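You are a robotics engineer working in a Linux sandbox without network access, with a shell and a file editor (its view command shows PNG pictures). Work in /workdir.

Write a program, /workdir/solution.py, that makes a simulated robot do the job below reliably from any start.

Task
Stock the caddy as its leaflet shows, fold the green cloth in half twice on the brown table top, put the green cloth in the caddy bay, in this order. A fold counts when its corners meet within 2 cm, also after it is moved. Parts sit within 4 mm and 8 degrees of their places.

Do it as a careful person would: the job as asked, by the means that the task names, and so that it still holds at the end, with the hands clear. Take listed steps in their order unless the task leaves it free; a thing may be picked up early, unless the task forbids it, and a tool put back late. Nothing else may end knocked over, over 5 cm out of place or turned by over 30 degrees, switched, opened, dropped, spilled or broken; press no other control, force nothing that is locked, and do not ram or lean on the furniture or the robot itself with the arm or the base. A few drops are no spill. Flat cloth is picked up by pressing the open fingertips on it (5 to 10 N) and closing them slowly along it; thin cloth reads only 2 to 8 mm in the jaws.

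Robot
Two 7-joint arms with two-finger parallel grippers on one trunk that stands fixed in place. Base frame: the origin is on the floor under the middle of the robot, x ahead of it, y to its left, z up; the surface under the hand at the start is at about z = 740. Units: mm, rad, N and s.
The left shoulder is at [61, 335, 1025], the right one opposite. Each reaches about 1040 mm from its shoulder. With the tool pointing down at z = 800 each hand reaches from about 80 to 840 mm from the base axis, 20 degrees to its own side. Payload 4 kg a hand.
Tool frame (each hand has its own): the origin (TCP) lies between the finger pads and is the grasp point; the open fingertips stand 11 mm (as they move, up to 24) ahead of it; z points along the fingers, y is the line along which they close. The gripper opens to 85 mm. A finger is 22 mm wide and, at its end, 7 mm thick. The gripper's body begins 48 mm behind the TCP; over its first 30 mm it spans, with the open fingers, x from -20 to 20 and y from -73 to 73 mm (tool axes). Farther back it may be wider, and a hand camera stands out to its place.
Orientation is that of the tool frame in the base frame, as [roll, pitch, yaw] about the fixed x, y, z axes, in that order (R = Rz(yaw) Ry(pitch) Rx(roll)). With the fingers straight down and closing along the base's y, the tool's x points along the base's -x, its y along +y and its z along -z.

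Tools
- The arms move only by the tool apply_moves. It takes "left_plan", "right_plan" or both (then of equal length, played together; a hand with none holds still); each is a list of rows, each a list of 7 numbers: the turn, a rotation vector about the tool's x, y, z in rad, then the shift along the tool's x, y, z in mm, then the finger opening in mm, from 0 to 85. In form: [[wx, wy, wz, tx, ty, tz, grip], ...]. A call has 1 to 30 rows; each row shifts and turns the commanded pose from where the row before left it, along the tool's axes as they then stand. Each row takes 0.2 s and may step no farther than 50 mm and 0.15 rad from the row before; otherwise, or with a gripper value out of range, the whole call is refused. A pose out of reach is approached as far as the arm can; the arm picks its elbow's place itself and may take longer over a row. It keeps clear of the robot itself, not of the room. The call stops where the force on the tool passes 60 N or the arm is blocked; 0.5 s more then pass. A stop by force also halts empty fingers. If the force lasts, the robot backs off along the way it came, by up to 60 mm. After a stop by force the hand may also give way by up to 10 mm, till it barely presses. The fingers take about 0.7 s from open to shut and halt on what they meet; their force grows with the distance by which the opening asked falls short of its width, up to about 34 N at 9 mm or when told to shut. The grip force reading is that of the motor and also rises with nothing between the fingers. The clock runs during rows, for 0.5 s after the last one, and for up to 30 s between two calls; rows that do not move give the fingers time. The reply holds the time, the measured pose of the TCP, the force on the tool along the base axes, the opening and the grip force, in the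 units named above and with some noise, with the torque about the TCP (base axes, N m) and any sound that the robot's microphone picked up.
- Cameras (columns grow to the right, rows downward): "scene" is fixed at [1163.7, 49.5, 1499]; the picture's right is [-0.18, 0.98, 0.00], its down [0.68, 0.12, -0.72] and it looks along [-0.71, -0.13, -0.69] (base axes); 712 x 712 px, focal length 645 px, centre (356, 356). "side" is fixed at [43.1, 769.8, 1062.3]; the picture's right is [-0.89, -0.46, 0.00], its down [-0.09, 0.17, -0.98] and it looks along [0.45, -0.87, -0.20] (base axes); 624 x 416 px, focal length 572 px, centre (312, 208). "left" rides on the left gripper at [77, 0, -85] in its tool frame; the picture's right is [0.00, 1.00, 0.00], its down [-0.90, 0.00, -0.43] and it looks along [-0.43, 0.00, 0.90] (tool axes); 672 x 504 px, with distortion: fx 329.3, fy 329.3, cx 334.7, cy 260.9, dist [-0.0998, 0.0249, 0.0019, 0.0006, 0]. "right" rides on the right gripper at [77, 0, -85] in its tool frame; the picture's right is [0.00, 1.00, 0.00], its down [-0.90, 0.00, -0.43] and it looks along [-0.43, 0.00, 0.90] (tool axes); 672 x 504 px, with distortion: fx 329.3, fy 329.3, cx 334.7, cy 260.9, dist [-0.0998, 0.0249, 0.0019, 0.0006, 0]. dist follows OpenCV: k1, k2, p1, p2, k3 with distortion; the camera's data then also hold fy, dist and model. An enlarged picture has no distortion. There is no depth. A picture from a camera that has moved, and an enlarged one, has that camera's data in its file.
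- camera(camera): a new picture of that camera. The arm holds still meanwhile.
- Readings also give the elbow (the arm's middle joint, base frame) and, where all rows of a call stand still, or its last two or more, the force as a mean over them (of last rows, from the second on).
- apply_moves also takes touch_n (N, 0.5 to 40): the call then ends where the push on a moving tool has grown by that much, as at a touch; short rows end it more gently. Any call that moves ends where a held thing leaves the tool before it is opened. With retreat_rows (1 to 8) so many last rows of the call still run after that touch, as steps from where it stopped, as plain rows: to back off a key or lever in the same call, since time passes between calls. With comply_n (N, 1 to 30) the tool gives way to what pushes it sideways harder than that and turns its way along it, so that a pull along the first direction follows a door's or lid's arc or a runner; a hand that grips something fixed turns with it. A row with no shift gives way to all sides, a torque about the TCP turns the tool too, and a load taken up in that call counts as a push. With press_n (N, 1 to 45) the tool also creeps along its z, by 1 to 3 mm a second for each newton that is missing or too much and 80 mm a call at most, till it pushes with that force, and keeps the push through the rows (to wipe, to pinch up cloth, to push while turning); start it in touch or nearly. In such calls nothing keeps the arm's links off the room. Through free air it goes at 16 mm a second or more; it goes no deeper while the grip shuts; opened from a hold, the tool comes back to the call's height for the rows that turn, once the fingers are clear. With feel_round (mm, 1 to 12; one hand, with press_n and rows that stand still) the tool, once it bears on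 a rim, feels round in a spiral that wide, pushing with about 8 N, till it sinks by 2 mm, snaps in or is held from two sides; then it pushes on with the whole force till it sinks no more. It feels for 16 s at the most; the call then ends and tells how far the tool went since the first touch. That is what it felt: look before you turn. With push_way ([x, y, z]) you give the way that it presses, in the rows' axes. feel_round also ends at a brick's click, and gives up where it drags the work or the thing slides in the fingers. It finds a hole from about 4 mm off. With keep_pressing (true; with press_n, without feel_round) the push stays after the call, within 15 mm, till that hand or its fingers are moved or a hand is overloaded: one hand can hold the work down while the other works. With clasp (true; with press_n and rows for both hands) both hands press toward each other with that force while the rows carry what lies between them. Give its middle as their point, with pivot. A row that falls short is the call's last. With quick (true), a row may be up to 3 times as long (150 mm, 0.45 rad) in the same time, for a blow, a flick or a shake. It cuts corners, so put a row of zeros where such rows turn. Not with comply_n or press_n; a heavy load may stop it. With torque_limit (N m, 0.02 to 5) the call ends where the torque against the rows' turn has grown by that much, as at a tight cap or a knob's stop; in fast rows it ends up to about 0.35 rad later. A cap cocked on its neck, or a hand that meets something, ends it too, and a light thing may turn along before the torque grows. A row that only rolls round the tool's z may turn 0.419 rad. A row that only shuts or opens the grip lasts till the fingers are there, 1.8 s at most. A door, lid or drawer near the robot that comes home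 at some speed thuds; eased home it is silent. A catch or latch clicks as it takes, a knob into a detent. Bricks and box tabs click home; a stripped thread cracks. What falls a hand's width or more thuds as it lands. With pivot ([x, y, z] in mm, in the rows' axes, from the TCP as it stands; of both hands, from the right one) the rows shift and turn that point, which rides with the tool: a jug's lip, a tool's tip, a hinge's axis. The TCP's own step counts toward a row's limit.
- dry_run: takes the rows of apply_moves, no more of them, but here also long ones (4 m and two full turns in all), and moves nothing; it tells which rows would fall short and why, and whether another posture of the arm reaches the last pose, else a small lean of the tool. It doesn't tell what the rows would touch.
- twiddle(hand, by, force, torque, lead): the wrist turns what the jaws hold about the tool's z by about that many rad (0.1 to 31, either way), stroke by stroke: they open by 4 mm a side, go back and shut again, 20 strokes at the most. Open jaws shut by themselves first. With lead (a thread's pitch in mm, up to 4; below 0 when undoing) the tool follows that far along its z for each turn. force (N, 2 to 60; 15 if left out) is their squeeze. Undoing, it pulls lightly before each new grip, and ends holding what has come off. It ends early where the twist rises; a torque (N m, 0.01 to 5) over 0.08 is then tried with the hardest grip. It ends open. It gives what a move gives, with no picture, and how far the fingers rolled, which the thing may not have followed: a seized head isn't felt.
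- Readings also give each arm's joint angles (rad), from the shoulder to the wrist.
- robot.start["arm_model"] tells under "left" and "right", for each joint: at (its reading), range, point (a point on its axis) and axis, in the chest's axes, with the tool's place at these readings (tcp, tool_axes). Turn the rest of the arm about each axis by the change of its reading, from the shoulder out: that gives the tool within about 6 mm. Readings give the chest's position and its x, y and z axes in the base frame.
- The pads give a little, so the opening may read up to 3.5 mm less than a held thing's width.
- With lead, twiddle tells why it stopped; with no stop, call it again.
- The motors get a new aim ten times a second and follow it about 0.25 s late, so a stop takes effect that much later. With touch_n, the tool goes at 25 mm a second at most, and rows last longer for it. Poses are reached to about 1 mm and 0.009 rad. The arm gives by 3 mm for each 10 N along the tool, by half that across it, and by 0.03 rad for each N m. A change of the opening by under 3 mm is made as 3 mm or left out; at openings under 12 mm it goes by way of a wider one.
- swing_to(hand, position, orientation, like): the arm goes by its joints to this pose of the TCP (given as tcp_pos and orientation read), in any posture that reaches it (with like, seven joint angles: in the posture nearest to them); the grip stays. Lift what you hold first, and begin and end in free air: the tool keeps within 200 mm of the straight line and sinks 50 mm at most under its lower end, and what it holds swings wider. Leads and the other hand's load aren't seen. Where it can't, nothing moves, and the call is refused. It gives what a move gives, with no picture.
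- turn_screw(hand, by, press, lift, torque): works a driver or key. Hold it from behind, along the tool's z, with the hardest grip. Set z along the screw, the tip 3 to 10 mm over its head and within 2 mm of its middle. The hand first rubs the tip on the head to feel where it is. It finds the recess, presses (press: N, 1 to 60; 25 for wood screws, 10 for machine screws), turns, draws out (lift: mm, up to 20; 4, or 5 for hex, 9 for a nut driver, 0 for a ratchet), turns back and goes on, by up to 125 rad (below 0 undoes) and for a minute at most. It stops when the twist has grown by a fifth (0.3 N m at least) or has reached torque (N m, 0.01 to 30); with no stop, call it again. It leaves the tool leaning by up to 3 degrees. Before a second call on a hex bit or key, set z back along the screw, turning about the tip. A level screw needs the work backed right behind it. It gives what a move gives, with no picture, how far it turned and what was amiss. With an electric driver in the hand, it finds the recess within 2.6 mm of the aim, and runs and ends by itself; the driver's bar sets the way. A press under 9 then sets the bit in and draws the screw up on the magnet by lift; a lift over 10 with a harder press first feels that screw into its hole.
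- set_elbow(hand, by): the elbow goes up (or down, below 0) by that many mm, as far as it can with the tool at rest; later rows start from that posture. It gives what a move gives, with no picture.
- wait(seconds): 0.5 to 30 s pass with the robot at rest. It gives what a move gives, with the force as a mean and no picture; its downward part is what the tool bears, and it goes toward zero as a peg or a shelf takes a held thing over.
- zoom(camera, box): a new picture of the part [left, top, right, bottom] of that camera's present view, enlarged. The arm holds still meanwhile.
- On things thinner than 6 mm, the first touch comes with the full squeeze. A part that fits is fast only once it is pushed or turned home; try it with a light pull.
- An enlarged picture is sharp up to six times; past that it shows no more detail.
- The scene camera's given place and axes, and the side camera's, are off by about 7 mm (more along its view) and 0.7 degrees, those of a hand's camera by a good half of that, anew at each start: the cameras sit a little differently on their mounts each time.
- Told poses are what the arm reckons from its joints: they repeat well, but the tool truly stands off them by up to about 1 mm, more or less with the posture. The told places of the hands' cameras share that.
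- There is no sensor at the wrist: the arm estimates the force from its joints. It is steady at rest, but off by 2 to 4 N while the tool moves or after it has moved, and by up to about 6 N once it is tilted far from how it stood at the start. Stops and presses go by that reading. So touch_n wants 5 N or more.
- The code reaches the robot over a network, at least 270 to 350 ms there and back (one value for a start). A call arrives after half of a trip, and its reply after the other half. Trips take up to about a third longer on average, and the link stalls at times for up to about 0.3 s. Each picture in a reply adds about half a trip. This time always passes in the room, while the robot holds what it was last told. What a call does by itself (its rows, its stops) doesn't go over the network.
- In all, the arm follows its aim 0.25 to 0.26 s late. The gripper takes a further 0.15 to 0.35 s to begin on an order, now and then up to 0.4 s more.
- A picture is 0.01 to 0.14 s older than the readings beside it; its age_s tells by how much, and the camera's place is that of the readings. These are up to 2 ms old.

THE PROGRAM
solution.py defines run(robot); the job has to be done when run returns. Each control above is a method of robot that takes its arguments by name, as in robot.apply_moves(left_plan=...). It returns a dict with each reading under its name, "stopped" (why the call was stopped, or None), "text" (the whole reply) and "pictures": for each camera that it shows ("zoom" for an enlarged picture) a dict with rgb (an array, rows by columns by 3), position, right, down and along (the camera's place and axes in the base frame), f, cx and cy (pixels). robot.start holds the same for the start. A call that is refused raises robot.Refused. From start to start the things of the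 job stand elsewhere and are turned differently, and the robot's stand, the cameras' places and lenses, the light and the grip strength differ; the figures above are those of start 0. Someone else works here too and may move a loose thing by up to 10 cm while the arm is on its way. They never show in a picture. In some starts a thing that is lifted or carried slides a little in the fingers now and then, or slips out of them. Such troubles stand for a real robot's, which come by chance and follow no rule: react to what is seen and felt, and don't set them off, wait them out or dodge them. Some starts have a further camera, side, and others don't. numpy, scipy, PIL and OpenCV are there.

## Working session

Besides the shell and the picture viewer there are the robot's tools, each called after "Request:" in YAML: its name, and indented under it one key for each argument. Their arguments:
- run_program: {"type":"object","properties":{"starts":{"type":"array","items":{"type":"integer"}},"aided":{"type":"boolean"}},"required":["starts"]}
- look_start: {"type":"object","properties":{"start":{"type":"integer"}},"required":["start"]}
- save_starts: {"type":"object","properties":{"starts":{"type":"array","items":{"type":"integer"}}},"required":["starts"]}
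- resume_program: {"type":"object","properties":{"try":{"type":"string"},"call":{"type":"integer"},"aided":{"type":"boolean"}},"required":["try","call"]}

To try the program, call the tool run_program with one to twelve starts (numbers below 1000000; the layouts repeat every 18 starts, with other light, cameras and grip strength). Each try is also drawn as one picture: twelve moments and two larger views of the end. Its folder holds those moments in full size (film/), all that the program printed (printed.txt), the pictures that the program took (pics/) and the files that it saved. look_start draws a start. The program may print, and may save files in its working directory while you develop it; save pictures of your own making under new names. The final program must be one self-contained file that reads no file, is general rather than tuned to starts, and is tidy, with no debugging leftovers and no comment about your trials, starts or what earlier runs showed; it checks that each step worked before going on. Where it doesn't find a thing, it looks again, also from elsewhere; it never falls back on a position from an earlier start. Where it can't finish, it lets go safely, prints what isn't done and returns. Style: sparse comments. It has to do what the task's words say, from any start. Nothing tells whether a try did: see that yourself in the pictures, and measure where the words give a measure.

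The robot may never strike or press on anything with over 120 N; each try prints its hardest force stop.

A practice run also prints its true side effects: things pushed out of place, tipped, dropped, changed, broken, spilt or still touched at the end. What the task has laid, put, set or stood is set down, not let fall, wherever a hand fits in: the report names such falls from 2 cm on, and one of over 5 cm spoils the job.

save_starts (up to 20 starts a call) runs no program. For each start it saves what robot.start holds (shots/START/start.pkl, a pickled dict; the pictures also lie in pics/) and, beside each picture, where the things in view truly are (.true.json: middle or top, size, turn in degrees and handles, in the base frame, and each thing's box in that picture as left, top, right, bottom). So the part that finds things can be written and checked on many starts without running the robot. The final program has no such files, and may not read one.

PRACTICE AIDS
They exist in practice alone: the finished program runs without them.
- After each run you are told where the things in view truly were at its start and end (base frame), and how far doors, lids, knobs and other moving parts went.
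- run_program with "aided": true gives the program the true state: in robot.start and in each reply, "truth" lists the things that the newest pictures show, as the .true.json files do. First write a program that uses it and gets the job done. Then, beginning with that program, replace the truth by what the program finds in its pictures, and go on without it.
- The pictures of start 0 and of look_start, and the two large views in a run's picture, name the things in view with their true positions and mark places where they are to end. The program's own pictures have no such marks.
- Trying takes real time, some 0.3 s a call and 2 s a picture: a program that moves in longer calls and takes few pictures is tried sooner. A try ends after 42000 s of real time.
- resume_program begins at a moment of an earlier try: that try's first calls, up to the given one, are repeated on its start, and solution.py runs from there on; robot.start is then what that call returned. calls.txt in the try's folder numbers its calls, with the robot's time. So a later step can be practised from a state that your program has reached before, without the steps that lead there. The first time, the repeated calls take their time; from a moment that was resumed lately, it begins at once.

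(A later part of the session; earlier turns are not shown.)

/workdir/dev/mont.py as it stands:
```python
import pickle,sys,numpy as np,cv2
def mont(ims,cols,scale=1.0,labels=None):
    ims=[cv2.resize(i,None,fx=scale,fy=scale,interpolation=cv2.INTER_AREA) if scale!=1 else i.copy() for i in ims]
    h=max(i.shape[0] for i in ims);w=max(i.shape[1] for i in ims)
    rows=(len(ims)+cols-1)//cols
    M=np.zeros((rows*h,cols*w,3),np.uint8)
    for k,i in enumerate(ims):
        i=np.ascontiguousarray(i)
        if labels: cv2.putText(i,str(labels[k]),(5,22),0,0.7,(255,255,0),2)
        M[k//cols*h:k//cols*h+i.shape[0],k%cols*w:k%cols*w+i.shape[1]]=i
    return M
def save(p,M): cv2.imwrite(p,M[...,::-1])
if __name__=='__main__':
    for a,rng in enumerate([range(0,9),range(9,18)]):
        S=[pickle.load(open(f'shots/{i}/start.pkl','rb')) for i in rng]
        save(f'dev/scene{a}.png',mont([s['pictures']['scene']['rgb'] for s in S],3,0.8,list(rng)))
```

```bash
cd /workdir; sed -n 520,1000p solution.py
```

```text
def spot_cloth(views):
    """The middle of the green that the pictures show on the table, or None."""
    cells = grid((280, -600), (1000, 750), 4, TABLE)
    green = sum(v.sample(cells, v.tone('green')) * v.shows(cells) for v in views) > 0.5
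    patch = cells[largest(cv2.morphologyEx(green.astype(np.uint8), cv2.MORPH_CLOSE, disc(2))) > 0]
    return patch.mean(0) if len(patch) > 300 else None


class Sheet:
    """The cloth's outline in one picture, laid on the height z: a point for each square millimetre."""

    def __init__(self, view, around, z=TABLE + 1.5, span=380):
        cells = grid(around - span, around + span, 1, z)
        shown = view.shows(cells)
        green = (view.sample(cells, view.tone('green')) > 0.5) & shown
        green = largest(cv2.morphologyEx(cv2.morphologyEx(green.astype(np.uint8), cv2.MORPH_CLOSE, disc(5)),
                                         cv2.MORPH_OPEN, disc(2)))
        if green.sum() < 3000:
            raise Mishap('the cloth is not in view')
        # A pale stripe may run along the edge; it is less red than the table.
        red, near = view.sample(cells, view.hues[0]), cv2.dilate(green, disc(6)) > 0
        table = np.percentile(red[(cv2.dilate(green, disc(14)) > 0) & ~near & shown], 70)
        pale = (red < table - 0.17) & (view.sample(cells, view.hues[1]) < 0.05) & near & shown
        self.view, self.cells, self.mask = view, cells, largest(pale | (green > 0))
        self.points = cells[self.mask > 0]
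        self.centre, self.area = self.points.mean(0), len(self.points)

    def edge(self, origin, way):
        """Where the line from the origin along `way` leaves the cloth."""
        offsets = self.points - origin
        along = (offsets @ way)[abs(offsets @ np.cross(Z, way)) < 8]
        if len(along) < 200:
            raise Mishap('the cloth lies oddly')
        return origin + way * (np.sort(along)[-48:].mean() + 1.5)

    def unmoved(self, view, near, radius):
        """Whether a later picture shows the outline still in its place round that point."""
        close = (np.linalg.norm((self.cells - near)[..., :2], axis=-1) < radius) & view.shows(self.cells)
        green = view.sample(self.cells, view.tone('green'))
        inner, outer = (change(self.mask, disc(8)) != change(self.mask, disc(20)) for change in (cv2.erode, cv2.dilate))
        return green[inner & close].sum() > 0.8 * (inner & close).sum() > 400 and green[outer & close].mean() < 0.1

    def turn(self):
        """The direction of the sides that run most nearly away from the robot."""
        return wrap(np.radians(cv2.minAreaRect(self.points[:, :2].astype(np.float32))[2]), np.pi / 2)

    def corners(self, turn):
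        """Near right, far right, far left and near left; NaN for one that is hidden."""
        found = []
        for way in (heading(turn + np.pi / 4 * k) for k in (-3, -1, 1, 3)):
            corner = self.points[np.argpartition(self.points @ way, -100)[-100:]].mean(0) + 6 * way
            found.append(corner if self.view.shows(corner + 9 * ring(8)).all() else np.full(3, np.nan))
        return np.array(found)


def sound_corners(corners):
    """The flat cloth's corners, with one that is hidden or rucked up rebuilt from the rest. None if they don't fit."""
    sides = np.roll(corners, -1, 0) - corners
    misfit = np.nan_to_num(abs(np.linalg.norm(sides, axis=1) - np.tile(CLOTH, 2)), nan=99)
    if np.all(misfit < 9):
        return corners
    loose = [k for k in range(4) if misfit[k - 3] < 9 and misfit[k - 2] < 9]
    if not loose:
        return None
    k, corners = min(loose, key=lambda k: abs(sides[k - 3] @ sides[k - 2])), corners.copy()
    corners[k] = corners[k - 1] + corners[k - 3] - corners[k - 2]
    return corners


def calibrate_on_cloth(sheets, mount):
    """Sets the camera's `mount` so that its pictures of the flat cloth agree. Gives the corners, or None."""
    turn = sheets[0].turn()
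    rays = [s.view.local(s.corners(turn)) for s in sheets]

    def lifted(x):
        seen = np.array([s.view.lift(r, TABLE + 1.5, x) for s, r in zip(sheets, rays)])
        return seen, np.nansum(seen, 0) / np.where(np.isfinite(seen).any(0), np.isfinite(seen).sum(0), np.nan)

    def misses(x):
        seen, corners = lifted(x)
        sides = np.linalg.norm(corners - np.roll(corners, -1, 0), axis=1) - np.tile(CLOTH, 2)
        return np.nan_to_num(np.r_[(seen - corners)[..., :2].ravel(), sides, x / MOUNT_SPREAD * 0.7])

    x = least_squares(misses, mount, loss='soft_l1', x_scale=MOUNT_SPREAD).x
    fit = least_squares(misses, x, loss='cauchy', x_scale=MOUNT_SPREAD)
    seen, corners = lifted(fit.x)
    if (np.linalg.norm(seen - corners, axis=-1) < 3).sum() < 8:
        return None
    mount[:] = fit.x
    return sound_corners(corners)


def front_edge(views, cloth):
    """The table's edge between the cloth and the robot, a line that all views show: a point on it, and its normal."""
    best = (0, None, None)
    for turn in np.arange(-0.12, 0.121, 0.006):
        cells = at(cloth, 0) + grid((-380, -200), (-100, 200), 1, TABLE)[:, ::5] @ rotation(turn * Z).T
        scores = []
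        for view in views:
            shades, shown = view.sample(cells, view.shades), view.shows(cells)
            brown = (view.sample(cells, view.hues[0]) > 0.08)[4:] & shown[4:] & shown[:-4]
            change = np.minimum(np.linalg.norm(shades[4:] - shades[:-4], axis=-1), 20)
            scores.append((change * brown).mean(1))
        score = np.prod(scores, 0)
        k = np.argmax(score)
        if score[k] > best[0]:
            near = slice(max(k - 4, 0), k + 5)
            best = (score[k], np.average(cells[2:-2, 40][near], 0, score[near]), heading(turn))
    return best[1:] if best[0] > 5 ** len(views) else None


# ---------------------------------------------------------------- the arms

DOWN = np.diag([-1.0, 1.0, -1.0])
LEVEL = np.zeros(3)
CRUISE = 895.0


def attitude(yaw, lean=LEVEL):
    """Tool axes: fingers down, turned by yaw, then tipped so that the hand's body leans along `lean` (rad)."""
    return rotation(np.cross(Z, lean)) @ rotation(yaw * Z) @ DOWN


def yaw_and_lean(axes):
    flat = at(-axes[:, 2], 0)
    lean = flat / max(np.linalg.norm(flat), 1e-9) * np.arctan2(np.linalg.norm(flat), -axes[2, 2])
    return angle_of((rotation(-np.cross(Z, lean)) @ axes @ DOWN)[:, 0]), lean


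class Arm:
    """One arm. A pose is [x, y, z, yaw, lean (3), grip]; waypoints are dicts that change some of it."""
    WRIST, NEAREST, REACH = 310.0, 270.0, 716.0

    def __init__(self, rig, name):
        self.rig, self.name = rig, name
        self.model = rig.robot.start['arm_model'][name]
        self.chest = np.array(rig.reading['chest position'], float)
        self.shoulder = self.joints(self.model['at'])[2][1] + self.chest
        self.home = np.array([380, np.sign(self.shoulder[1]) * 480, 1020])
        self.mount, self.grip = np.zeros(6), 85.0

    def read(self, key):
        return np.array(self.rig.reading[f'{self.name}_{key}'], float)

    @property
    def position(self):
        return self.read('tcp_pos')

    @property
    def axes(self):
        return Rotation.from_euler('xyz', self.read('orientation')).as_matrix()

    @property
    def width(self):
        return float(self.read('grip_width'))

    def to_wrist(self, position, lean=LEVEL):
        return position - self.WRIST * attitude(0, lean)[:, 2] - self.shoulder

    def roll(self, position, yaw, lean=LEVEL):
        """The yaw counted from the arm's own plane. The last joint cannot pass 0."""
        return (yaw - angle_of(self.to_wrist(position, lean))) % (2 * np.pi)

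    def reaches(self, position, yaw, lean=LEVEL):
        return (self.NEAREST < np.linalg.norm(self.to_wrist(position, lean)) < self.REACH
                and 0.5 < self.roll(position, yaw, lean) < 2 * np.pi - 0.5)

    def pulled_in(self, position, lean=LEVEL):
        """The nearest place at this height that is well within reach."""
        wrist = self.to_wrist(position, lean)
        room = np.sqrt((self.REACH - 10) ** 2 - wrist[2] ** 2)
        return position - unit(at(wrist, 0)) * max(0, np.hypot(*wrist[:2]) - room)

    def pose(self):
        yaw, lean = yaw_and_lean(self.axes)
        return self.changed(np.r_[self.position, yaw, lean, self.grip], dict(yaw=yaw))

    def changed(self, pose, waypoint):
        """A `yaw` is reached the way round that the last joint allows, `axes` the shortest way."""
        yaw, lean, grip = waypoint.get('yaw', pose[3]), waypoint.get('lean', pose[4:7]), waypoint.get('grip', pose[7])
        if 'axes' in waypoint:
            yaw, lean = yaw_and_lean(waypoint['axes'])
        position = np.array(waypoint.get('to', pose[:3]), float) + waypoint.get('by', 0)
        if 'tip' in waypoint:
            position = waypoint['tip'] - attitude(yaw, lean)[:, 2] * tip_reach(grip)
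        position[2] = waypoint.get('z', position[2])
        if 'yaw' in waypoint:
            return np.r_[position, angle_of(self.to_wrist(position, lean)) + self.roll(position, yaw, lean), lean, grip]
        return np.r_[position, pose[3] + wrap(yaw - pose[3]), lean, grip]

    def go(self, *waypoints, **options):
        return self.rig.go({self: waypoints}, **options)

    def joints(self, angles):
        """Tool place and axes, and the joints' points and axes, from the chest."""
        turn, shift, points, axes = np.eye(3), np.zeros(3), [], []
        for point, axis, change in zip(self.model['point'], self.model['axis'], np.subtract(angles, self.model['at'])):
            point, axis = np.array(point), unit(np.array(axis))
            points.append(turn @ point + shift)
            axes.append(turn @ axis)
            step = rotation(axis * change)
            shift, turn = turn @ (point - step @ point) + shift, turn @ step
        return (turn @ self.model['tcp'] + shift, turn @ np.array(self.model['tool_axes']).T,
                np.array(points), np.array(axes))

    def swing(self, position):
        """Goes there with the elbow straight up, the posture that `roll` and `reaches` reckon with."""
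        goal = attitude(np.pi + np.sign(self.read('joint angles')[6]) * np.pi / 2)
        angles = np.array([np.sign(self.model['axis'][0][2]) * angle_of(self.to_wrist(position)), 0.7, 0, 1.4, 0, 1, 0])
        for _ in range(80):
            tcp, tool, points, axes = self.joints(angles)
            miss = np.r_[(position - self.chest - tcp) / 300, Rotation.from_matrix(goal @ tool.T).as_rotvec()]
            jacobian = np.r_[np.cross(axes, tcp - points).T / 300, axes.T] * [1, 1, 0, 1, 1, 1, 1]
            step = jacobian.T @ np.linalg.solve(jacobian @ jacobian.T + 1e-3 * np.eye(6), miss)
            angles += step / max(1, abs(step).max() / 0.4)
        self.rig.call('swing_to', hand=self.name, position=position.tolist(), like=wrap(angles).tolist(),
                      orientation=Rotation.from_matrix(goal).as_euler('xyz').tolist())

    def look(self, masked=True):
        picture = self.rig.robot.camera(camera=self.name)['pictures'][self.name]
        return View(picture, self.mount, self.width if masked else None)

    def vantage(self, target, yaw, height):
        """Where the TCP goes for the camera to see the target from that high, clear of the fingers."""
        return self.pulled_in(at(target, TABLE + height - 85) + heading(yaw) * (77 - 0.2 * height))

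    def fly(self, position, yaw, lean=LEVEL, **more):
        """Goes there over everything that stands on the table."""
        here, height = self.pose(), max(position[2], CRUISE)
        self.go(dict(to=self.pulled_in(at(here, max(here[2], CRUISE)), here[4:7])),
                dict(to=self.pulled_in(at(position, height), lean), yaw=yaw, lean=lean, **more), dict(to=position))

    def look_at(self, target, yaw, height):
        position = self.vantage(target, yaw, height)
        roll = self.roll(position, yaw)
        self.fly(position, yaw + np.clip(roll, 0.55, 2 * np.pi - 0.55) - roll)
        return self.look()

    def park(self):
        self.fly(self.home, np.pi, grip=85)

    def withdraw(self):
        """Lowers what the hand still holds until it is borne, lets go, backs off and parks."""
        if self.width > self.grip + 1.2 and self.position[2] > 800:
            self.go(dict(z=TABLE + 30), touch_n=8, step=10)
        if self.position[2] < CRUISE:
            lean = self.pose()[4:7]
            self.rig.play({self: [[0] * 6 + [min(self.width + 25, 85)]] * 4})
            with suppress(Mishap):
                self.go(dict(by=-40 * self.axes[:, 2], lean=0.8 * lean), dict(by=60 * Z, lean=0.6 * lean), step=20)
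        if np.linalg.norm(self.position - self.home) > 20:
            self.park()


class Rig:
    def __init__(self, robot):
        self.robot, self.reading = robot, robot.start
        self.left, self.right = Arm(self, 'left'), Arm(self, 'right')

    def start_views(self):
        mounts = {arm.name: arm.mount for arm in (self.left, self.right)}
        return [View(picture, mounts.get(name), 85 if name in mounts else None)
                for name, picture in self.robot.start['pictures'].items()]

    def fixed_views(self):
        """New pictures of the cameras that stand in the room."""
        return [View(self.robot.camera(camera=name)['pictures'][name])
                for name in self.robot.start['pictures'] if name not in HANDS]

    def withdraw(self):
        self.left.withdraw()
        self.right.withdraw()

    def call(self, control, **arguments):
        try:
            self.reading = getattr(self.robot, control)(**arguments)
        except self.robot.Refused as refusal:
            raise Failed(f'{control} was refused: {refusal}') from None
        return self.reading['stopped']

    def play(self, plans, **options):
        for arm, rows in plans.items():
            arm.grip = rows[-1][6]
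        return self.call('apply_moves', **{f'{arm.name}_plan': np.array(rows, float).tolist()
                                           for arm, rows in plans.items()}, **options)

    def go(self, paths, step=45, turn=0.14, rest=0, **options):
        """Moves the arms together through their waypoints. With touch_n, tells whether a touch ended it."""
        poses = {arm: [arm.pose()] for arm in paths}
        for waypoints in zip(*paths.values()):
            legs = {arm: (poses[arm][-1], arm.changed(poses[arm][-1], w)) for arm, w in zip(paths, waypoints)}
            count = int(max(max(np.linalg.norm((b - a)[:3]) / step, np.linalg.norm((b - a)[3:7]) / turn)
                            for a, b in legs.values())) + 1
            for arm, (a, b) in legs.items():
                poses[arm] += [np.r_[p[:7], b[7]] for p in np.linspace(a, b, count + 1)[1:]]
        rows = {}
        for arm, path in poses.items():
            path += path[-1:] * rest
            frames = [attitude(p[3], p[4:7]) for p in path]
            rows[arm] = [[*Rotation.from_matrix(f.T @ g).as_rotvec(), *f.T @ (q - p)[:3], q[7]]
                         for p, q, f, g in zip(path, path[1:], frames, frames[1:])]
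        for first in range(0, len(path) - 1, 30):
            stopped = self.play({arm: rows[arm][first:first + 30] for arm in rows}, **options)
            if stopped and 'touch_n' in options:
                return True
            if stopped:
                raise Mishap(f'a move was stopped: {stopped}')
            for arm, path in poses.items():
                goal = path[min(first + 30, len(path) - 1)]
                turned = Rotation.from_matrix(arm.axes.T @ attitude(goal[3], goal[4:7])).magnitude()
                if np.linalg.norm(arm.position - goal[:3]) > 15 or turned > 0.1:
                    raise Mishap(f'the {arm.name} hand fell short of a pose')
        return False


# ---------------------------------------------------------------- stocking

def hand_points(grip):
    """Points on the outside of the fingers, the gripper and its camera, in the tool frame."""
    tip, half = tip_reach(grip), grip / 2
    finger = [(11, half + 8, tip), (11, half + 11, tip - 18), (12, half + 16, tip - 35), (16, half + 27, tip - 48),
              (20, 63 + grip / 8, -52)]
    side = [*np.linspace(finger[:-1], finger[1:], 4)[1:].reshape(-1, 3), finger[0], (11, half, tip),
            (20, 63 + grip / 8, -80), (20, 30, -48)]
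    points = [np.multiply(p, (x, y, 1)) for p in side for x in (-1, 0, 1) for y in (-1, 1)]
    points += [(*p[:2], z) for p in 45 * ring(12) for z in (-80, -120)]
    points += [(x, y, -72) for x in (45, 65, 95) for y in (-46, -23, 0, 23, 46)]
    return np.array(points, float)


def clearance(points, posts):
    """Least distance of the points from upright cylinders (place, radius, top)."""
    return min([np.maximum(np.hypot(*(points[:, :2] - place[:2]).T) - radius, points[:, 2] - top).min()
                for place, radius, top in posts] + [99.0])


def upright_tilt(axis):
    """How far the hand leans, away from its camera, when a part with this axis in the tool frame is upright."""
    return np.arctan2(axis[0], -axis[2])


def resting_tilt(axis):
    """The tilt at which the hand sets such a part down: upright if it can lean that far, else lying."""
    if abs(axis[1]) > 0.7:
        return 0.0
    tilt = upright_tilt(axis)
    return tilt if abs(tilt) < 0.7 else wrap(tilt + np.pi / 2, np.pi)


class Stocking:
    """Finds the caddy and the parts and seats them, with the right hand. `held` is (foot, axis) in the tool frame."""
    LEEWAY = 18  # Room under a carried part: enough if it slides in the fingers, little to fall if it slips out.

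    def __init__(self, rig):
        self.rig, self.arm, self.parts = rig, rig.right, leaflet_parts()
        self.caddy, self.held, self.span, self.misses = None, None, 0, 0

    def views_round(self, place):
        turns = (-1, 0, 1) if self.arm.pose()[3] < np.pi else (1, 0, -1)
        return [self.arm.look_at(place - 35 * k * Y, np.pi + k * np.pi / 2, 400) for k in turns]

    def survey(self):
        """Finds the caddy and the parts beside it, and sets the hand camera's mount by the caddy."""
        arm, views = self.arm, self.rig.start_views()
        self.rig.left.swing(self.rig.left.home)
        older = [view for view in views if view.mount is arm.mount]
        guess = spot_caddy(older) or spot_caddy(views)
        arm.swing(arm.vantage(guess.centre if guess else arm.position, np.pi, 400))
        for attempt in range(4):
            views = self.views_round((guess.centre if guess else at((560, -300 + 150 * attempt), 0)) + 95 * Y)
            guess = spot_caddy(views)
            self.caddy = guess and fit_caddy(guess, views + older, (14, 8, 4, 3), arm.mount)
            if self.caddy:
                self.spot_parts(views)
                for part in self.parts:
                    if part.foot is None:
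                        self.find(part)
                return
            arm.mount[:], older = 0, []
            guess = guess or spot_caddy(self.rig.fixed_views())
        raise Failed('the caddy was not found')

    def refit(self, views, guess=None):
        """Sharpens the caddy's place; tells whether the pictures show it where it was, or where guessed."""
        covers = [part.body(part.foot, part.axis, 3) for part in self.parts if part.foot is not None]
        caddy = fit_caddy(guess or self.caddy, views, (14, 8, 4, 3) if guess else (5, 3, 2), covers=covers)
        if caddy:
            self.caddy = caddy
            for part in self.parts:
                part.foot = caddy.point(*part.seat) if part.seated else part.foot
        return caddy is not None

    def follow(self, views):
        """As refit, but also takes up a caddy that was moved."""
        return self.refit(views) or self.refit(views, spot_caddy(views))

    def find_caddy(self):
        for offset in (0, 150 * Y, -150 * Y):
            views = self.views_round(self.caddy.centre + offset)
            if self.refit(views, spot_caddy(views)):
                return
        raise Failed('the caddy was not found again')

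    def spot_parts(self, views):
        """Notes where the pictures show the parts that are still loose; gives those."""
        poses = {part: spot_part(views, part, self.caddy) for part in self.parts if not part.seated}
        for part, pose in poses.items():
            part.foot, part.axis = pose or (part.foot, part.axis)
        return [part for part, pose in poses.items() if pose]

    def find(self, part):
        """Looks for the part where it was last seen, and then over the rest of the table."""
        places = [self.caddy.centre + offset for offset in (150 * Y, 0, 330 * Y, -200 * Y)]
        for place in places if part.foot is None else [part.foot, *places]:
            views = self.views_round(place)
            if not self.follow(views):
                self.find_caddy()
            if part in self.spot_parts(views):
                return
        raise Failed(f'the {part.name} was not found')

    def posts(self, but):
        """What stands on the table and on the caddy."""
        posts = [(self.caddy.point(*Caddy.PEG, 0), 8, Caddy.PEG_TOP)]
        for part in self.parts:
            if part is not but and part.foot is not None:
                top = part.body(part.foot, part.axis)[:, 2].max()
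                posts += [(part.foot + k * part.height * part.axis, part.radius, top) for k in (0, 0.5, 1)]
        return posts

    def room(self, part, position, yaw, lean, grip):
        """How much room the hand has in this pose."""
        points = position + hand_points(grip) @ attitude(yaw, lean).T
        own, outside = self.caddy.own(points), self.caddy.outside(points)
        inside = np.min([own[:, 0] - Caddy.BAY[0], Caddy.BAY[1] - own[:, 0], Caddy.BAY[2] - abs(own[:, 1])], 0)
        above = 2 * (own[:, 2] - np.where(own[:, 0] < Caddy.BAY[0] - 8, Caddy.BLOCK, Caddy.RIM))
        # The leaflet may stand right behind a far part, leaning back.
        behind = max(part.body(part.foot, part.axis, 8)[:, 0].max(), self.caddy.centre[0] + Caddy.HALF[0] + 20)
        return min(clearance(points, self.posts(part)), np.max([outside, inside, above], 0).min(),
                   (behind + 0.4 * (points[:, 2] - TABLE) - points[:, 0]).min())

    def ready(self, part):
        """Whether the part stands so that it can go straight to its seat."""
        return part.axis[2] >= 0.999 and not self.caddy.raised(part.foot)

    def grasps(self, part):
        """Ways to take the part: the TCP's place, the yaw, the tilt and the span between the jaws."""
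        across = 2 * part.radius
        if part.standing:
            tip = part.foot + part.hold * part.axis
            for yaw, tilt in product(np.arange(24) * np.pi / 12, np.arange(-4, 5) * 0.15):
                yield tip + Z * (tip_reach(across) * np.cos(tilt) + 11 * abs(tilt)), yaw, tilt, across
            return
        quarters, shifts = (range(4), (0, -1, 1)) if part.axis[2] < 0.25 else ((0, 2), (0, 1, 1.6))
        ways = list(product(quarters, np.arange(-2, 3) * 0.25, shifts))
        # To stand a lying part up the hand leans far over its top, and there is room for that only toward the right.
        for quarter, tilt, shift in ways + [(0, 0.95, 0)] * bool(part.axis[1] < -0.8):
            yaw, span = angle_of(part.axis) + quarter * np.pi / 2, part.height if quarter % 2 else across
            along = attitude(yaw, tilt * heading(yaw))[:, 2]
            aside = 4 * heading(yaw) if quarter % 2 else 9 * part.axis
            tip = part.foot + part.axis * part.height / 2 + 8 * along + shift * aside
            tip[2] = max(tip[2], part.body(part.foot, part.axis)[:, 2].min() + 5 + 11 * np.sin(abs(tilt)))
            yield tip - tip_reach(span) * along, yaw, tilt, span

    def seat_poses(self, part, held, height):
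        """The hand's poses at the seat (room, place, yaw, lean) that it also reaches this much higher."""
        for yaw in self.caddy.pose[2] + np.arange(0, 2 * np.pi, np.pi / 8):
            lean = upright_tilt(held[1]) * heading(yaw)
            position = self.caddy.point(*part.seat) - attitude(yaw, lean) @ held[0]
            if self.arm.reaches(position + height * Z, yaw, lean) and self.arm.reaches(position, yaw, lean):
                yield self.room(part, position, yaw, lean, 2 * part.radius + 14), position, yaw, lean

    def best_grasp(self, part):
        """The one with most room, or None. The hand leans only as far as the reach asks, or to stand the part up."""
        options, at_seat = [], {}
        for position, yaw, tilt, span in self.grasps(part):
            lean = tilt * heading(yaw)
            held = np.array([part.foot - position, part.axis]) @ attitude(yaw, lean)
            if self.arm.reaches(position + 60 * Z, yaw, lean) and -0.65 < resting_tilt(held[1]) < 0.9:
                room = self.room(part, position, yaw, lean, min(span + 18, 85))
                stands = -held[1][2] > 0.78 and room > 4
```

```bash
cd /workdir; sed -n 1000,1290p solution.py
```

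```text
                stands = -held[1][2] > 0.78 and room > 4
                turn = abs(self.arm.roll(position, yaw, lean) - np.pi)
                merit = min(room, 20) + 40 * stands - 25 * abs(tilt) - 12 * (span == part.height) - turn
                if self.ready(part):
                    if tilt not in at_seat:
                        at_seat[tilt] = max([pose[0] for pose in self.seat_poses(part, held, 100)], default=-9)
                    merit += 5 * min(at_seat[tilt], 6)
                options += [(merit, position, yaw, tilt, span)] * bool(room > 3)
        return max(options, key=lambda o: o[0])[1:] if options else None

    def nudge(self, part):
        """Draws the part away from the caddy's walls with the shut fingertips on top of it."""
        arm, caddy, middle = self.arm, self.caddy, part.foot + 0.45 * part.height * part.axis
        own, top = caddy.own(middle)[:2], middle[2] + (0.55 * part.height if part.standing else part.radius)
        high = part.body(part.foot, part.axis)[:, 2].max() + 25 - top
        out = own - np.clip(own, np.negative(Caddy.HALF), Caddy.HALF)
        way = unit(caddy.axes[:, :2] @ out if out.any() else at(caddy.bay - middle, 0))
        goal = at(middle, top + tip_reach(0))
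        yaws = [yaw for yaw in angle_of(way) + np.arange(4) * np.pi / 2 if arm.reaches(goal + 65 * Z, yaw)]
        if not yaws:
            raise Failed(f'the {part.name} is out of reach')
        yaw = max(yaws, key=lambda a: min(self.room(part, goal, a, LEVEL, 0), 6) + 9 * abs(heading(a) @ way))
        arm.fly(goal + high * Z, yaw, grip=0)
        arm.go(dict(to=goal - 8 * Z), touch_n=6, step=3)
        arm.go(dict(by=22 * way), dict(by=40 * Z), step=5)

    def seat_yaw(self, part):
        """The yaw with most room at the part's seat."""
        options = []
        for room, position, yaw, lean in self.seat_poses(part, self.held, 80):
            inward = -heading(yaw) @ unit(self.caddy.centre - at(position, 0))
            options.append((min(room, 18) + 3 * inward - abs(self.arm.roll(position, yaw, lean) - np.pi), yaw))
        if not options:
            raise Mishap(f'the seat of the {part.name} is out of reach')
        return max(options)[1]

    def measure(self, view, part, reaches):
        """Sharpens the part's place; tells whether the picture shows it there."""
        mark = part.foot + part.mark_middle * part.axis

        def placing(x):
            axis = rotation(x[2] * Z) @ part.axis
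            return mark + at(x, 0) - part.mark_middle * axis, axis

        swing = 0.01 if part.shows_axis else 1e-4
        foot, axis, agree = fit_part([view], part, placing, np.array([2, 2, swing]) * reaches[0], reaches)
        if agree > 0.3:
            part.foot, part.axis = foot, axis
        # A lying part may hide most of its mark behind its body.
        return agree > 0.3 and evidence(view, part, foot, axis) > (0.3 if part.standing else 0.1)

    def pick(self, part, position, yaw, tilt, span):
        arm, self.span = self.arm, span
        lean, middle = tilt * heading(yaw), part.height / 2
        offset = position - part.foot - middle * part.axis
        above = Z * (part.body(part.foot, part.axis)[:, 2].max() + 18 + tip_reach(self.span) - position[2])
        arm.fly(arm.pulled_in(at(position, CRUISE), lean), yaw, lean, grip=min(self.span + 18, 85))
        view, seat = arm.look(), self.caddy.point(*part.seat)
        if self.follow([view]) and dist(self.caddy.point(*part.seat), seat) > 8:
            raise Mishap('the caddy is not where it was')
        for close in (False, True):
            if not self.measure(arm.look() if close else view, part, (4, 2.5, 1.5) if close else (9, 5, 2.5)):
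                raise Mishap(f'the {part.name} is not where it was')
            position = part.foot + middle * part.axis + offset
            arm.go(dict(to=position + above))
        if arm.go(dict(to=position + above - 10 * Z), dict(to=position), touch_n=12):
            raise Mishap(f'the hand met something on its way to the {part.name}')
        arm.go(dict(grip=self.span - 7), rest=2)
        self.check_held(part)
        view = arm.look()
        self.measure(view, part, (3, 2, 1.5))
        self.note_held(view, part)

    def holding(self):
        return -4.5 < self.arm.width - self.span < 4

    def check_held(self, part):
        if not self.holding():
            raise Mishap(f'the {part.name} is not in the jaws')

    def note_held(self, view, part):
        self.held = (part.foot - self.arm.position) @ self.arm.axes, part.axis @ self.arm.axes
        part.in_camera = view.local(part.foot), part.axis @ view.pose()[1]

    def in_hand(self, view, part):
        """Notes how the part now sits in the jaws: as before, unless the picture clearly shows that it slid."""
        self.check_held(part)
        (eye, axes), grasp, across = view.pose(), self.arm.position, self.arm.axes[:, 1]
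        foot, axis = eye + axes @ part.in_camera[0], axes @ part.in_camera[1]

        def fit(sunk, tipped):
            def placing(x):
                turn = rotation((tipped + x[2]) * part.shows_axis * across)
                return grasp + turn @ (foot - grasp) - (sunk + x[0]) * Z + x[1] * np.cross(across, Z), turn @ axis
            return fit_part([view], part, placing, np.array([4, 3, 0.05]), (3, 2, 1.5))

        now = fit(0, 0)
        for tips in ([0], np.arange(-3, 4) * 0.1)[:1 + part.shows_axis]:
            if now[2] < 0.7:
                best = max((fit(sunk, tipped) for sunk in range(0, 21, 3) for tipped in tips),
                           key=lambda f: f[2] - np.linalg.norm(f[0] - foot) / 200)
                now = best if best[2] > now[2] + 0.15 else now
        part.foot, part.axis = now[:2] if now[2] > 0.7 and np.linalg.norm(now[0] - foot) > 2 else (foot, axis)
        self.note_held(view, part)

    def ground(self, part, points):
        """The least height at which to pass each of these places."""
        heights = np.where(self.caddy.outside(points) < 12, Caddy.RIM + self.LEEWAY, TABLE + 9)
        for place, radius, top in self.posts(part):
            near = np.linalg.norm((points - place)[..., :2], axis=-1) < radius + 11
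            heights = np.maximum(heights, (top + self.LEEWAY) * near)
        return heights

    def carry(self, part, foot, yaw, tilt):
        """Takes the held part's foot to that place by the lowest way: straight, or round by the bay."""
        arm, lean = self.arm, tilt * heading(yaw)
        start = arm.pose()
        end = arm.changed(start, dict(to=foot - attitude(yaw, lean) @ self.held[0], yaw=yaw, lean=lean))
        core = np.linspace(self.held[0], self.held[0] + part.height * self.held[1], 5)
        points, shares = np.r_[hand_points(self.span), part.body(*self.held), core], np.linspace(0, 1, 41)[:, None]

        def route(bow, turned):
            poses = start + (end - start) * np.where(np.arange(8) < 3, shares, np.minimum(shares / turned, 1))
            poses[:, :3] += bow * np.sin(np.pi * shares ** 1.5) * self.caddy.axes[:, 0]
            way = np.array([at(p, 0) + points @ attitude(p[3], p[4:7]).T for p in poses])
            poses[:, 2] = maximum_filter1d((self.ground(part, way) - way[..., 2]).max(1), 9)
            return poses[::4]

        def cost(poses):
            legs = np.diff(poses, axis=0)
            rows = np.maximum(np.linalg.norm(legs[:, :3], axis=1) / 35, np.linalg.norm(legs[:, 3:7], axis=1) / 0.14)
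            reached = all(arm.reaches(p[:3], p[3], p[4:7]) for p in poses[1:-1])
            return not reached, rows @ (poses[1:, 2] - TABLE - np.linalg.norm(self.held[0]) + 10) ** 2

        poses = min((route(*way) for way in product((0, 40, 80, 120, 160), (0.5, 1))), key=cost)
        arm.go(*[dict(to=p[:3], yaw=p[3], lean=p[4:7]) for p in (*poses, end)], step=35)

    def line_up(self, part):
        """Brings the part over its seat, until a picture shows both as they were thought to be."""
        confirmed = False
        for _ in range(5):
            held, above = self.held, self.caddy.point(*part.seat[:2], max(part.entry, Caddy.RIM) + self.LEEWAY)
            self.carry(part, above, self.seat_yaw(part), upright_tilt(held[1]))
            view = self.arm.look()
            self.in_hand(view, part)
            if not (self.follow([view]) or confirmed):
                self.find_caddy()
                confirmed = dist(self.caddy.point(*part.seat), above) < 2
            elif (dist(self.caddy.point(*part.seat), above) < 6 and np.linalg.norm(self.held[0] - held[0]) < 4
                  and abs(upright_tilt(self.held[1]) - upright_tilt(held[1])) < 0.07):
                return
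        raise Mishap(f'the {part.name} could not be lined up with its seat')

    def insert(self, part):
        arm, seat = self.arm, self.caddy.point(*part.seat)
        goal, depth = seat - arm.axes @ self.held[0], part.entry - seat[2]
        arm.go(dict(to=goal + Z * (depth + 5)))
        self.check_held(part)
        touched = arm.go(dict(to=goal + Z * (depth + 3)), dict(to=goal), touch_n=8, step=4)
        self.check_held(part)
        if touched and arm.position[2] - goal[2] > 5:
            self.rig.play({arm: [[0] * 6 + [arm.grip]] * 3}, press_n=10, feel_round=3,
                          push_way=(-Z @ arm.axes).tolist())
        return arm.position[2] - goal[2] < min(depth - 4, 12)

    def release(self, part):
        part.foot, part.axis = self.arm.position + self.arm.axes @ self.held[0], self.arm.axes @ self.held[1]
        self.held = None
        self.arm.go(dict(grip=min(self.span + 12, 85)))
        self.arm.go(dict(by=Z * (part.height - part.hold + 25)))

    def set_in_bay(self, part):
        """Sets the held part down in the bay: upright if it can be, else lying with its top toward the right."""
        middle, tilt = self.caddy.bay, resting_tilt(self.held[1])
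        axes = {yaw: attitude(yaw, tilt * heading(yaw)) @ self.held[1] for yaw in np.pi * np.linspace(1.5, 0.5, 5)}
        yaw = min(axes, key=lambda a: (not self.arm.reaches(middle + 90 * Z, a, tilt * heading(a)),
                                       round(2 * axes[a][1])))
        foot = middle - at(part.height / 2 * axes[yaw], part.body(np.zeros(3), axes[yaw])[:, 2].min())
        self.carry(part, foot + 40 * Z, yaw, tilt)
        self.arm.go(dict(by=-20 * Z))
        self.arm.go(dict(by=-24 * Z), touch_n=7, step=4)
        self.release(part)

    def sits(self, view, part):
        self.refit([view])
        seat = self.caddy.point(*part.seat)
        foot, _, agree = fit_part([view], part, lambda x: (seat + x, Z), np.array([4, 4, 0.7]), (3, 2, 1.5))
        return agree > 0.4 and dist(foot, seat) < 4 and -9 < foot[2] - seat[2] < 6

    def advance(self, part):
        """One round with the part: seats it, or first stands it in the bay if it fell. Tells whether it then sits."""
        if part.axis[2] > 0.9 and dist(part.foot + part.mark_middle * part.axis, self.caddy.point(*part.seat)) < 10:
            if self.sits(self.arm.look_at(part.foot, self.caddy.pose[2] + np.pi, 240), part):
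                return True
        grasp = self.best_grasp(part)
        self.misses += 1
        if grasp is None or self.misses % 3 == 0:
            self.nudge(part)
            return False
        self.pick(part, *grasp)
        self.misses = 0
        if not self.ready(part):
            self.set_in_bay(part)
            return False
        for _ in range(3):
            self.line_up(part)
            if self.insert(part):
                self.release(part)
                return self.sits(self.arm.look(), part)
        raise Mishap(f'the {part.name} does not go into its seat')

    def let_go(self, part):
        """Frees the hand after a mishap; a part that it still holds is set down first."""
        if self.held is not None and self.holding():
            self.set_in_bay(part)
        self.held = None
        self.arm.go(dict(grip=min(self.span + 18, 85)))

    def stock(self, part):
        for attempt in range(20):
            try:
                if attempt or part.foot is None:
                    self.let_go(part)
                    self.find(part)
                if self.advance(part):
                    part.seated, part.foot, part.axis = True, self.caddy.point(*part.seat), Z
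                    return
            except Mishap:
                continue
        self.let_go(part)
        raise Failed(f'the {part.name} could not be seated')


# ---------------------------------------------------------------- folding

def edgewise(turn, pitch, skew, roll=0):
    """Axes of a hand that points along `turn` and down by `pitch`, with one finger over the other."""
    return (rotation(turn * Z) @ rotation(pitch * Y) @ rotation(-roll * X) @ rotation(skew * Z)
            @ rotation(-np.pi / 2 * Y) @ attitude(-np.pi / 2))


class Folding:
    """Folds the cloth with its free edges toward the table's front edge, where a finger gets under all layers.

    `away` and `left` are the table's axes; `origin` lies on the front edge, in line with the caddy's left side."""
    SLANT, INSET = 0.17, 40
    # The second fold: share of the way, height, the left hand's lean and the right hand's roll.
    ARC = ((0.05, 27, -0.05, 0.25), (0.225, 82, 0, 0.9), (0.425, 118, 0, 1.5), (0.575, 118, 0.24, 2),
           (0.8, 75, 0.48, 2.6), (0.96, 27, 0.6, 3), (1, 14, 0.6, np.pi))

    def __init__(self, rig, stocking):
        self.rig, self.stocking = rig, stocking
        self.origin, self.away, self.left, self.turn, self.place = None, X, Y, 0.0, None

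    def point(self, away, left, z):
        return at(self.origin + away * self.away + left * self.left, z)

    def own(self, points):
        return (points - self.origin) @ rotation(self.turn * Z)

    def note_edge(self, point, normal):
        self.away, self.left, self.turn = normal, np.cross(Z, normal), angle_of(normal)
        corners = [self.stocking.caddy.point(*np.multiply(Caddy.HALF, s), 0) for s in product((-1, 1), repeat=2)]
        self.origin = at(point, 0) + self.left * max((corner - point) @ self.left for corner in corners)

    def find(self, height):
        """Brings the left camera over the cloth and gives its picture."""
        arm = self.rig.left
        places = [at((600, y), TABLE) for y in (150, 400, -100)]
        if self.place is None:
            self.place = spot_cloth(self.rig.fixed_views())
        if arm.grip < 85:
            arm.go(dict(grip=85))
        for _ in range(6):
            place = places[0] if self.place is None else self.place
            view = arm.look_at(place, self.turn + np.pi, height)
            self.place = spot_cloth([view])
            if self.place is None:
                places.append(places.pop(0))
            elif dist(self.place, place) < 45:
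                return view
        raise Failed('the cloth was not found')

    def survey(self):
        """Pictures of the flat cloth from three sides set the left camera's mount. Gives a Sheet and the corners."""
        arm, view = self.rig.left, self.find(470)
        sheet = Sheet(view, self.place)
        views = [arm.look_at(sheet.centre, sheet.turn() + k * np.pi / 2, 470) for k in (1, 3)]
        corners = calibrate_on_cloth([sheet] + [Sheet(v, self.place) for v in views], arm.mount)
        edge = front_edge([view, *views], self.place)
        if corners is None or edge is None:
```

```bash
cd /workdir; sed -n 1290,1570p solution.py; ls runs | tail -14; cat dev/pm.py
```

```text
        if corners is None or edge is None:
            raise Mishap("the flat cloth and the table's edge could not be measured")
        self.note_edge(*edge)
        return Sheet(view, self.place), corners

    def measure(self, layers):
        """The folded cloth's outline and corners, once it is seen to have the size that so many layers make."""
        for height in (320, 360, 420):
            sheet = Sheet(self.find(height), self.place, TABLE + 4)
            corners = sheet.corners(self.turn)
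            if np.isfinite(corners).all() and 0.85 < sheet.area * layers / CLOTH.prod() < 1.25:
                return sheet, corners
        raise Failed(f'the cloth does not lie in {layers} even layers')

    def retried(self, step, tries=4):
        """Runs a step that takes hold of the cloth; after a mishap it lets go and begins it again."""
        for left_over in reversed(range(tries)):
            try:
                return step(left_over)
            except Mishap:
                if not left_over:
                    raise
                self.rig.withdraw()

    def pinch(self, arms, opening, force, still=None):
        """Presses the open fingertips on the cloth and closes them along it; the finger toward `still` stays put."""
        self.rig.play({arm: [[0] * 6 + [opening]] * 3 for arm in arms}, press_n=force)
        widths = [*np.linspace(opening, 12, int((opening - 12) / 6) + 2), 0]
        plans = {}
        for arm in arms:
            side = 0 if still is None else np.sign(arm.axes[:, 1] @ still)
            plans[arm] = [[0, 0, 0, 0, side * (a - b) / 2, tip_reach(a) - tip_reach(b) - 0.01, b]
                          for a, b in zip(widths, widths[1:])] + [[0] * 7] * 3
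        self.rig.play(plans, press_n=force)
        self.rig.play({arm: [[0, 0, 0, 0, 0, -force, 0]] for arm in arms})

    def check_held(self, arms):
        if min(arm.width for arm in arms) < 1.2:
            raise Mishap('the cloth is not in the jaws')

    def slide(self, start, turn, end, end_turn, layers):
        """Presses the left hand's open fingertips on the cloth and slides it over the table."""
        arm = self.rig.left
        arm.fly(at(start, 830), turn + np.pi, grip=85)
        arm.go(dict(tip=at(start, 760)), dict(tip=at(start, TABLE + layers + 0.5)), step=20)
        self.rig.play({arm: [[0] * 6 + [85]] * 3}, press_n=5)
        arm.go(dict(to=at(end, arm.position[2]), yaw=end_turn + np.pi), step=6, turn=0.03, rest=2, press_n=5)
        self.rig.play({arm: [[0, 0, 0, 0, 0, -8, 85]]})
        arm.go(dict(by=60 * Z), step=20)

    def bring_near(self):
        """Draws the flat cloth toward the robot if it lies far out, which also pulls out rucks. Gives the survey."""
        sheet, corners = self.survey()
        spot = (2 * corners[0] + corners[3]) / 3 + 35 * self.away
        room = self.own(spot)[0] - 60
        if room < 25 or self.rig.right.reaches(at(corners[:2].mean(0) + 40 * self.left, 800), -np.pi / 2):
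            return sheet, corners
        self.slide(spot, self.turn, spot - room * self.away, self.turn, 1)
        self.place = self.place - room * self.away
        return self.survey()

    def take_middle(self, _):
        """Both hands pinch the middle line. Gives their poses for laying it down, and where the strip will lie."""
        rig, left, right = self.rig, self.rig.left, self.rig.right
        sheet, corners = self.bring_near()
        across, sides = unit(corners[2:].mean(0) - corners[:2].mean(0)), {left: 1, right: -1}
        middle = corners.mean(0)
        grips = {arm: sheet.edge(middle, s * across) - 32 * s * across for arm, s in sides.items()}
        crease, half = self.point(137, 250 - 137 * self.SLANT, 0), dist(*grips.values()) / 2
        turn = self.turn - self.SLANT
        inward, along = heading(turn), heading(turn + np.pi / 2)
        out = next((out for out in np.arange(0, 0.6, 0.1)
                    if right.reaches(at(grips[right], 800), -np.pi / 2, -out * across)
                    and right.reaches(at(crease - half * along, 800), -np.pi / 2, 0.25 * inward - out * along)), 0.6)
        outs = {left: 0, right: out}
        for arm in sides:
            lean = -outs[arm] * across
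            arm.fly(arm.pulled_in(at(grips[arm], 860) + 100 * lean, lean), angle_of(-across), lean, grip=40)
        if not all(sheet.unmoved(arm.look(), grips[arm], 170) for arm in sides):
            raise Mishap('the cloth is not where it was')
        rig.go({arm: [dict(tip=at(grips[arm], z + 11 * outs[arm])) for z in (770, 745)] for arm in sides})
        self.pinch(sides, 40, 7)
        self.check_held(sides)
        rig.go({arm: [dict(by=28 * Z)] for arm in sides}, step=25)
        self.check_held(sides)
        path = ((215, 900), (215, 890), (170, 868), (135, 852), (66, 793), (0, 744))
        return {arm: [dict(tip=at(crease - short * inward + s * (half - 11 * outs[arm]) * along, z),
                           yaw=turn - np.pi / 2, lean=0.25 * inward - outs[arm] * along) for short, z in path]
                for arm, s in sides.items()}, crease - 76 * inward

    def first_fold(self):
        """Lifts the middle line till the halves hang together, and lays them down, drawing away from the robot."""
        rig = self.rig
        rig.right.park()
        paths, self.place = self.retried(self.take_middle)
        rig.go(paths, step=20)
        rig.go({arm: [dict(grip=25)] for arm in paths})
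        inward = heading(self.turn - self.SLANT)
        rig.go({arm: [dict(by=35 * Z + 12 * inward), dict(by=60 * Z - 25 * inward)] for arm in paths}, step=35)
        rig.right.park()
        self.measure(2)

    def bring_out(self, layers, inset, slant, least, most):
        """Slides the folded cloth till its near edge stands out over the table's by `least` to `most`.

        This is measured `inset` from its left end (below 0: from its right). Gives the outline, corners and point."""
        for _ in range(6):
            sheet, corners = self.measure(layers)
            askew = wrap(sheet.turn() - self.turn + slant, np.pi / 2)
            turn = self.turn - slant + askew
            inward, along = heading(turn), heading(turn + np.pi / 2)
            point = sheet.edge(corners[3 if inset > 0 else 0] + 40 * inward - inset * along, -inward)
            overhang = -self.own(point)[0]
            if least < overhang < most and abs(askew) < 0.13:
                return sheet, corners, point
            lever = max(46, overhang + 20) * inward - np.sign(inset) * 41 * along
            shift = (overhang - (least + most) / 2) * self.away
            self.slide(point + lever, turn, point + shift + rotation(-askew * Z) @ lever, turn - askew, layers)
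            self.place = self.place + shift
        raise Failed("the cloth could not be slid over the table's edge")

    def clamp(self, sheet, point, turn, skew):
        """The right hand scoops up the edge that stands out here and shuts on it.

        Gives the fingertips' place, and the hand's picture of that edge from before."""
        arm, side = self.rig.right, self.own(point)[1]
        axes = edgewise(turn, 0.45, skew)
        tip = self.point(-1.5 - 11 * abs(axes[:, 0] @ self.away), side, 745.5)

        def lower_finger(back, z, pitch, grip):
            up = rotation(turn * Z) @ rotation(pitch * Y) @ Z
            return dict(tip=at(tip - back * self.away, z) + grip / 2 * up, axes=edgewise(turn, pitch, skew), grip=grip)

        arm.fly(arm.pulled_in(at(tip - 30 * self.away, CRUISE + 30)), turn - np.pi / 2, grip=85)
        view = arm.look()
        if not sheet.unmoved(view, point, 110):
            raise Mishap('the cloth is not where it was')
        arm.go(lower_finger(50, 765, 0.85, 85), lower_finger(43, 704, 0.58, 85))
        arm.go(lower_finger(8, 704, 0.45, 85), step=12)
        # The finger keeps off the table's lip until it has risen past it.
        arm.go(lower_finger(7, 714, 0.45, 85), lower_finger(3, 720, 0.45, 85),
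               *[lower_finger(2, 743 - 0.45 * max(grip - 30, 0), 0.45, grip) for grip in range(78, 11, -6)],
               dict(tip=tip, grip=0), rest=5)
        self.check_held([arm])
        return tip, view

    def take_end(self, _):
        """The right hand clamps the strip's two right corners, the left pinches that end.

        Gives the strip's corners, and the hands' way across for given corners of its left end."""
        left, right, inset = self.rig.left, self.rig.right, 41
        sheet, corners, point = self.bring_out(2, -24, self.SLANT, 12, 38)
        across = unit(corners[2] - corners[1])
        inward = np.cross(across, Z)
        turn, skew = angle_of(inward), -0.42 if corners[3][1] < 230 else -0.55
        crease = sheet.edge(corners[0] + 60 * across + 20 * inward, inward)
        held = sheet.edge(crease - 20 * inward + 100 * across, -across) + inset * across
        start = held - (inset + 21) / 2 * across
        left.fly(at(start + 40 * inward + 240 * across, 930), turn + np.pi, grip=inset + 21)
        tip, view = self.clamp(sheet, point, turn, skew)
        # The right corners droop over the table's edge, so their place is reckoned from the crease and the sides.
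        close, inner = Sheet(view, self.place, TABLE + 4), corners[1] - 80 * inward + 40 * across
        end = np.mean([close.edge(inner + k * inward, -across) for k in range(-30, 31, 15)], 0)
        corner = (close.edge(inner, inward) @ inward - 150) * inward + ((end + corners[3]) @ across / 2 - 186) * across
        left.go(dict(to=at(start, 830)), dict(tip=at(start, 749), lean=-0.04 * across))
        self.pinch([left], inset + 21, 10, across)
        self.check_held([left, right])
        self.place = corners[3] + 76 * inward - 91 * across

        def paths(far, near):
            swing = rotation(angle_of(far - near) * Z - angle_of(corners[2] - corners[3]) * Z)
            # The pinch has gathered some of the cloth, which comes out again as it is let go.
            mirrored = [p - corner - 2 * ((p - corner) @ across) * across + inward + extra * across
                        for p, extra in ((held, 24), (tip, -1))]
            shifts = [near + swing @ offset - p for p, offset in zip((held, tip), mirrored)]
            return {left: [dict(tip=at(held + share * shifts[0], 743 + z), lean=lean * across)
                           for share, z, lean, _ in self.ARC],
                    right: [dict(tip=at(tip + share * shifts[1], 745 + 1.12 * z),
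                                 axes=edgewise(turn, 0.45 + 0.2 * np.sin(roll), skew, roll))
                            for share, z, _, roll in self.ARC]}

        return corners, paths

    def second_fold(self):
        """Turns the strip's right end over onto its left end."""
        rig, left, right = self.rig, self.rig.left, self.rig.right
        corners, paths = self.retried(self.take_end)
        turn, side = angle_of(corners[2] - corners[1]) - np.pi / 2, corners[2:]
        across = heading(turn + np.pi / 2)
        rig.go({arm: path[:4] for arm, path in paths(*side).items()}, step=20)
        # Pinching and lifting drag the lower half along a little: aim at where it lies now.
        seen = Sheet(left.look(masked=False), side.mean(0), TABLE + 4, 125).corners(self.turn)[2:]
        if abs(dist(*seen) - dist(*side)) < 8 and dist(seen[1], side[1]) < 60:
            side = seen
        rig.go({arm: path[4:] for arm, path in paths(*side).items()}, step=20)
        left.go(dict(grip=20))
        left.go(dict(by=35 * across + 15 * Z), dict(by=10 * across + 100 * Z), step=15)
        right.go(dict(grip=16, by=2 * Z), rest=2)
        right.go(dict(by=10 * across - 32 * heading(turn) + 12 * Z), step=10)
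        up = self.point(-10, 70 - self.origin[1], 880)
        right.go(dict(by=60 * Z),
                 *[dict(tip=up, axes=edgewise(turn, 1.35 - 0.17 * k, 0, 0.7 * k)) for k in (3, 2, 1, 0)])
        right.park()
        self.measure(4)

    def take_pile(self, left_over):
        """The right hand clamps all four layers near the corners. Gives the fingertips' place and the hand's skew."""
        arm, more = self.rig.right, 3 * (left_over < 3)
        sheet, _, point = self.bring_out(4, self.INSET, 0, 21 + more, 31 + more)
        self.rig.left.park()
        skew = np.arcsin(max(point[1] - 170, self.stocking.caddy.bay[0] - self.INSET - 570, 0) / 334)
        tip, _ = self.clamp(sheet, point, self.turn, skew)
        # Four layers read about 4 mm, a little less in a harder grip.
        if left_over and not 4.5 - arm.read('finger_force') / 40 < arm.width < 7.5:
            raise Mishap('the four layers are not flat in the jaws')
        return tip, skew

    def stow(self):
        """Lets the pile hang from its free edges, turns it along the bay, and draws it in over the right wall."""
        arm, length, high = self.rig.right, 127, 252 - 0.75 * self.INSET
        tip, skew = self.retried(self.take_pile)
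        side = self.own(tip)[1]

        def hold(tip, tilt, turn):
            return dict(tip=tip, axes=edgewise(turn, np.pi / 2 - tilt, skew))

        def over_bay(left, z, tilt, share):
            caddy = self.stocking.caddy
            along = wrap(caddy.pose[2], np.pi)
            place = caddy.bay + rotation(along * Z) @ [share * (81 - self.INSET), left, z]
            return hold(place, tilt, along - np.pi / 2)

        arm.go(*[hold(self.point(0.9 * length * (1 - np.cos(a)), side, 746 + (length + 5) * np.sin(a)),
                      min(1.65 - a, 1.1), self.turn) for a in np.linspace(0.2, 1.5, 6)], step=20)
        start, entry = self.point(0.85 * length, side, Caddy.FLOOR + high), over_bay(170, high, 0.1, 0.3)
        arm.go(hold(start + 0.1 * (entry['tip'] - start), 0.1, self.turn), step=20, rest=3)
        arm.go(entry, step=25, turn=0.1, rest=3)
        arm.go(over_bay(-122, high, 0.1, -0.3), step=25, rest=3)
        self.check_held([arm])
        self.stocking.follow([arm.look()])
        # Drawn in on a diagonal, the pile spreads to its full width.
        path = ((-122, high, 0.1, -0.3), (-122, 160, 0.1, -0.3), (-90, 125, 0.25, -0.3), (-50, 95, 0.45, -0.2),
                (0, 63, 0.55, 0.2), (50, 32, 0.55, 0.75), (length - 84, 14, 0.55, 1.25))
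        arm.go(*[over_bay(*p) for p in path], step=15)
        arm.go(dict(grip=22), rest=2)
        arm.go(dict(by=-35 * arm.axes[:, 2]), dict(by=10 * Y + 70 * Z), step=12)
        arm.go(dict(grip=85))
        self.check_stowed()

    def check_stowed(self):
        caddy = self.stocking.caddy
        sheet = Sheet(self.rig.right.look_at(caddy.bay, np.pi, 320), caddy.bay, Caddy.FLOOR + 8)
        own = caddy.own(sheet.points) - caddy.own(caddy.bay)
        inside = (abs(own[:, :2]) < np.add([(Caddy.BAY[1] - Caddy.BAY[0]) / 2, Caddy.BAY[2]], 5)).all(1).mean()
        if inside < 0.95 or not 0.7 < 4 * sheet.area / CLOTH.prod() < 1.25:
            raise Failed('the cloth does not lie neatly in the bay')


def run(robot):
    rig = Rig(robot)
    stocking = Stocking(rig)
    folding = Folding(rig, stocking)
    steps = {'find the caddy': stocking.survey,
             **{f'seat the {part.name}': partial(stocking.stock, part) for part in stocking.parts},
             'fold the cloth once': folding.first_fold, 'fold it again': folding.second_fold,
             'lay it in the bay': folding.stow}
    for number, step in enumerate(steps.values()):
        try:
            step()
        except Exception as failure:
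            print(f'Stopped, because {failure}. Not done: {", ".join(list(steps)[number:])}.')
            break
    try:
        rig.withdraw()
    except Failed as failure:
        print(f'The hands could not be parked, because {failure}.')
054_start496
054_start497
055_start498
055_start499
055_start500
055_start501
055_start502
055_start503
055_start504
055_start505
055_start506
055_start507
055_start508
055_start509
import sys,glob,os
sys.path.insert(0,os.path.dirname(__file__))
from mont import *
# pm.py run cols scale [pattern or indices]
run=sorted(glob.glob(f'runs/{sys.argv[1]}*'))[-1]
cols=int(sys.argv[2]); sc=float(sys.argv[3])
F=[f for f in sorted(glob.glob(run+'/pics/*.png')) if '/000_' not in f]
if len(sys.argv)>4:
    sel=sys.argv[4]
    if ':' in sel: a,b=sel.split(':'); F=F[int(a) if a else None:int(b) if b else None]
    else: F=[f for f in F if any(s in os.path.basename(f) for s in sel.split(','))]
print(run,len(F))
save('dev/a.png',mont([cv2.imread(f)[...,::-1] for f in F],cols,sc,[os.path.basename(f)[:-4] for f in F]))
```

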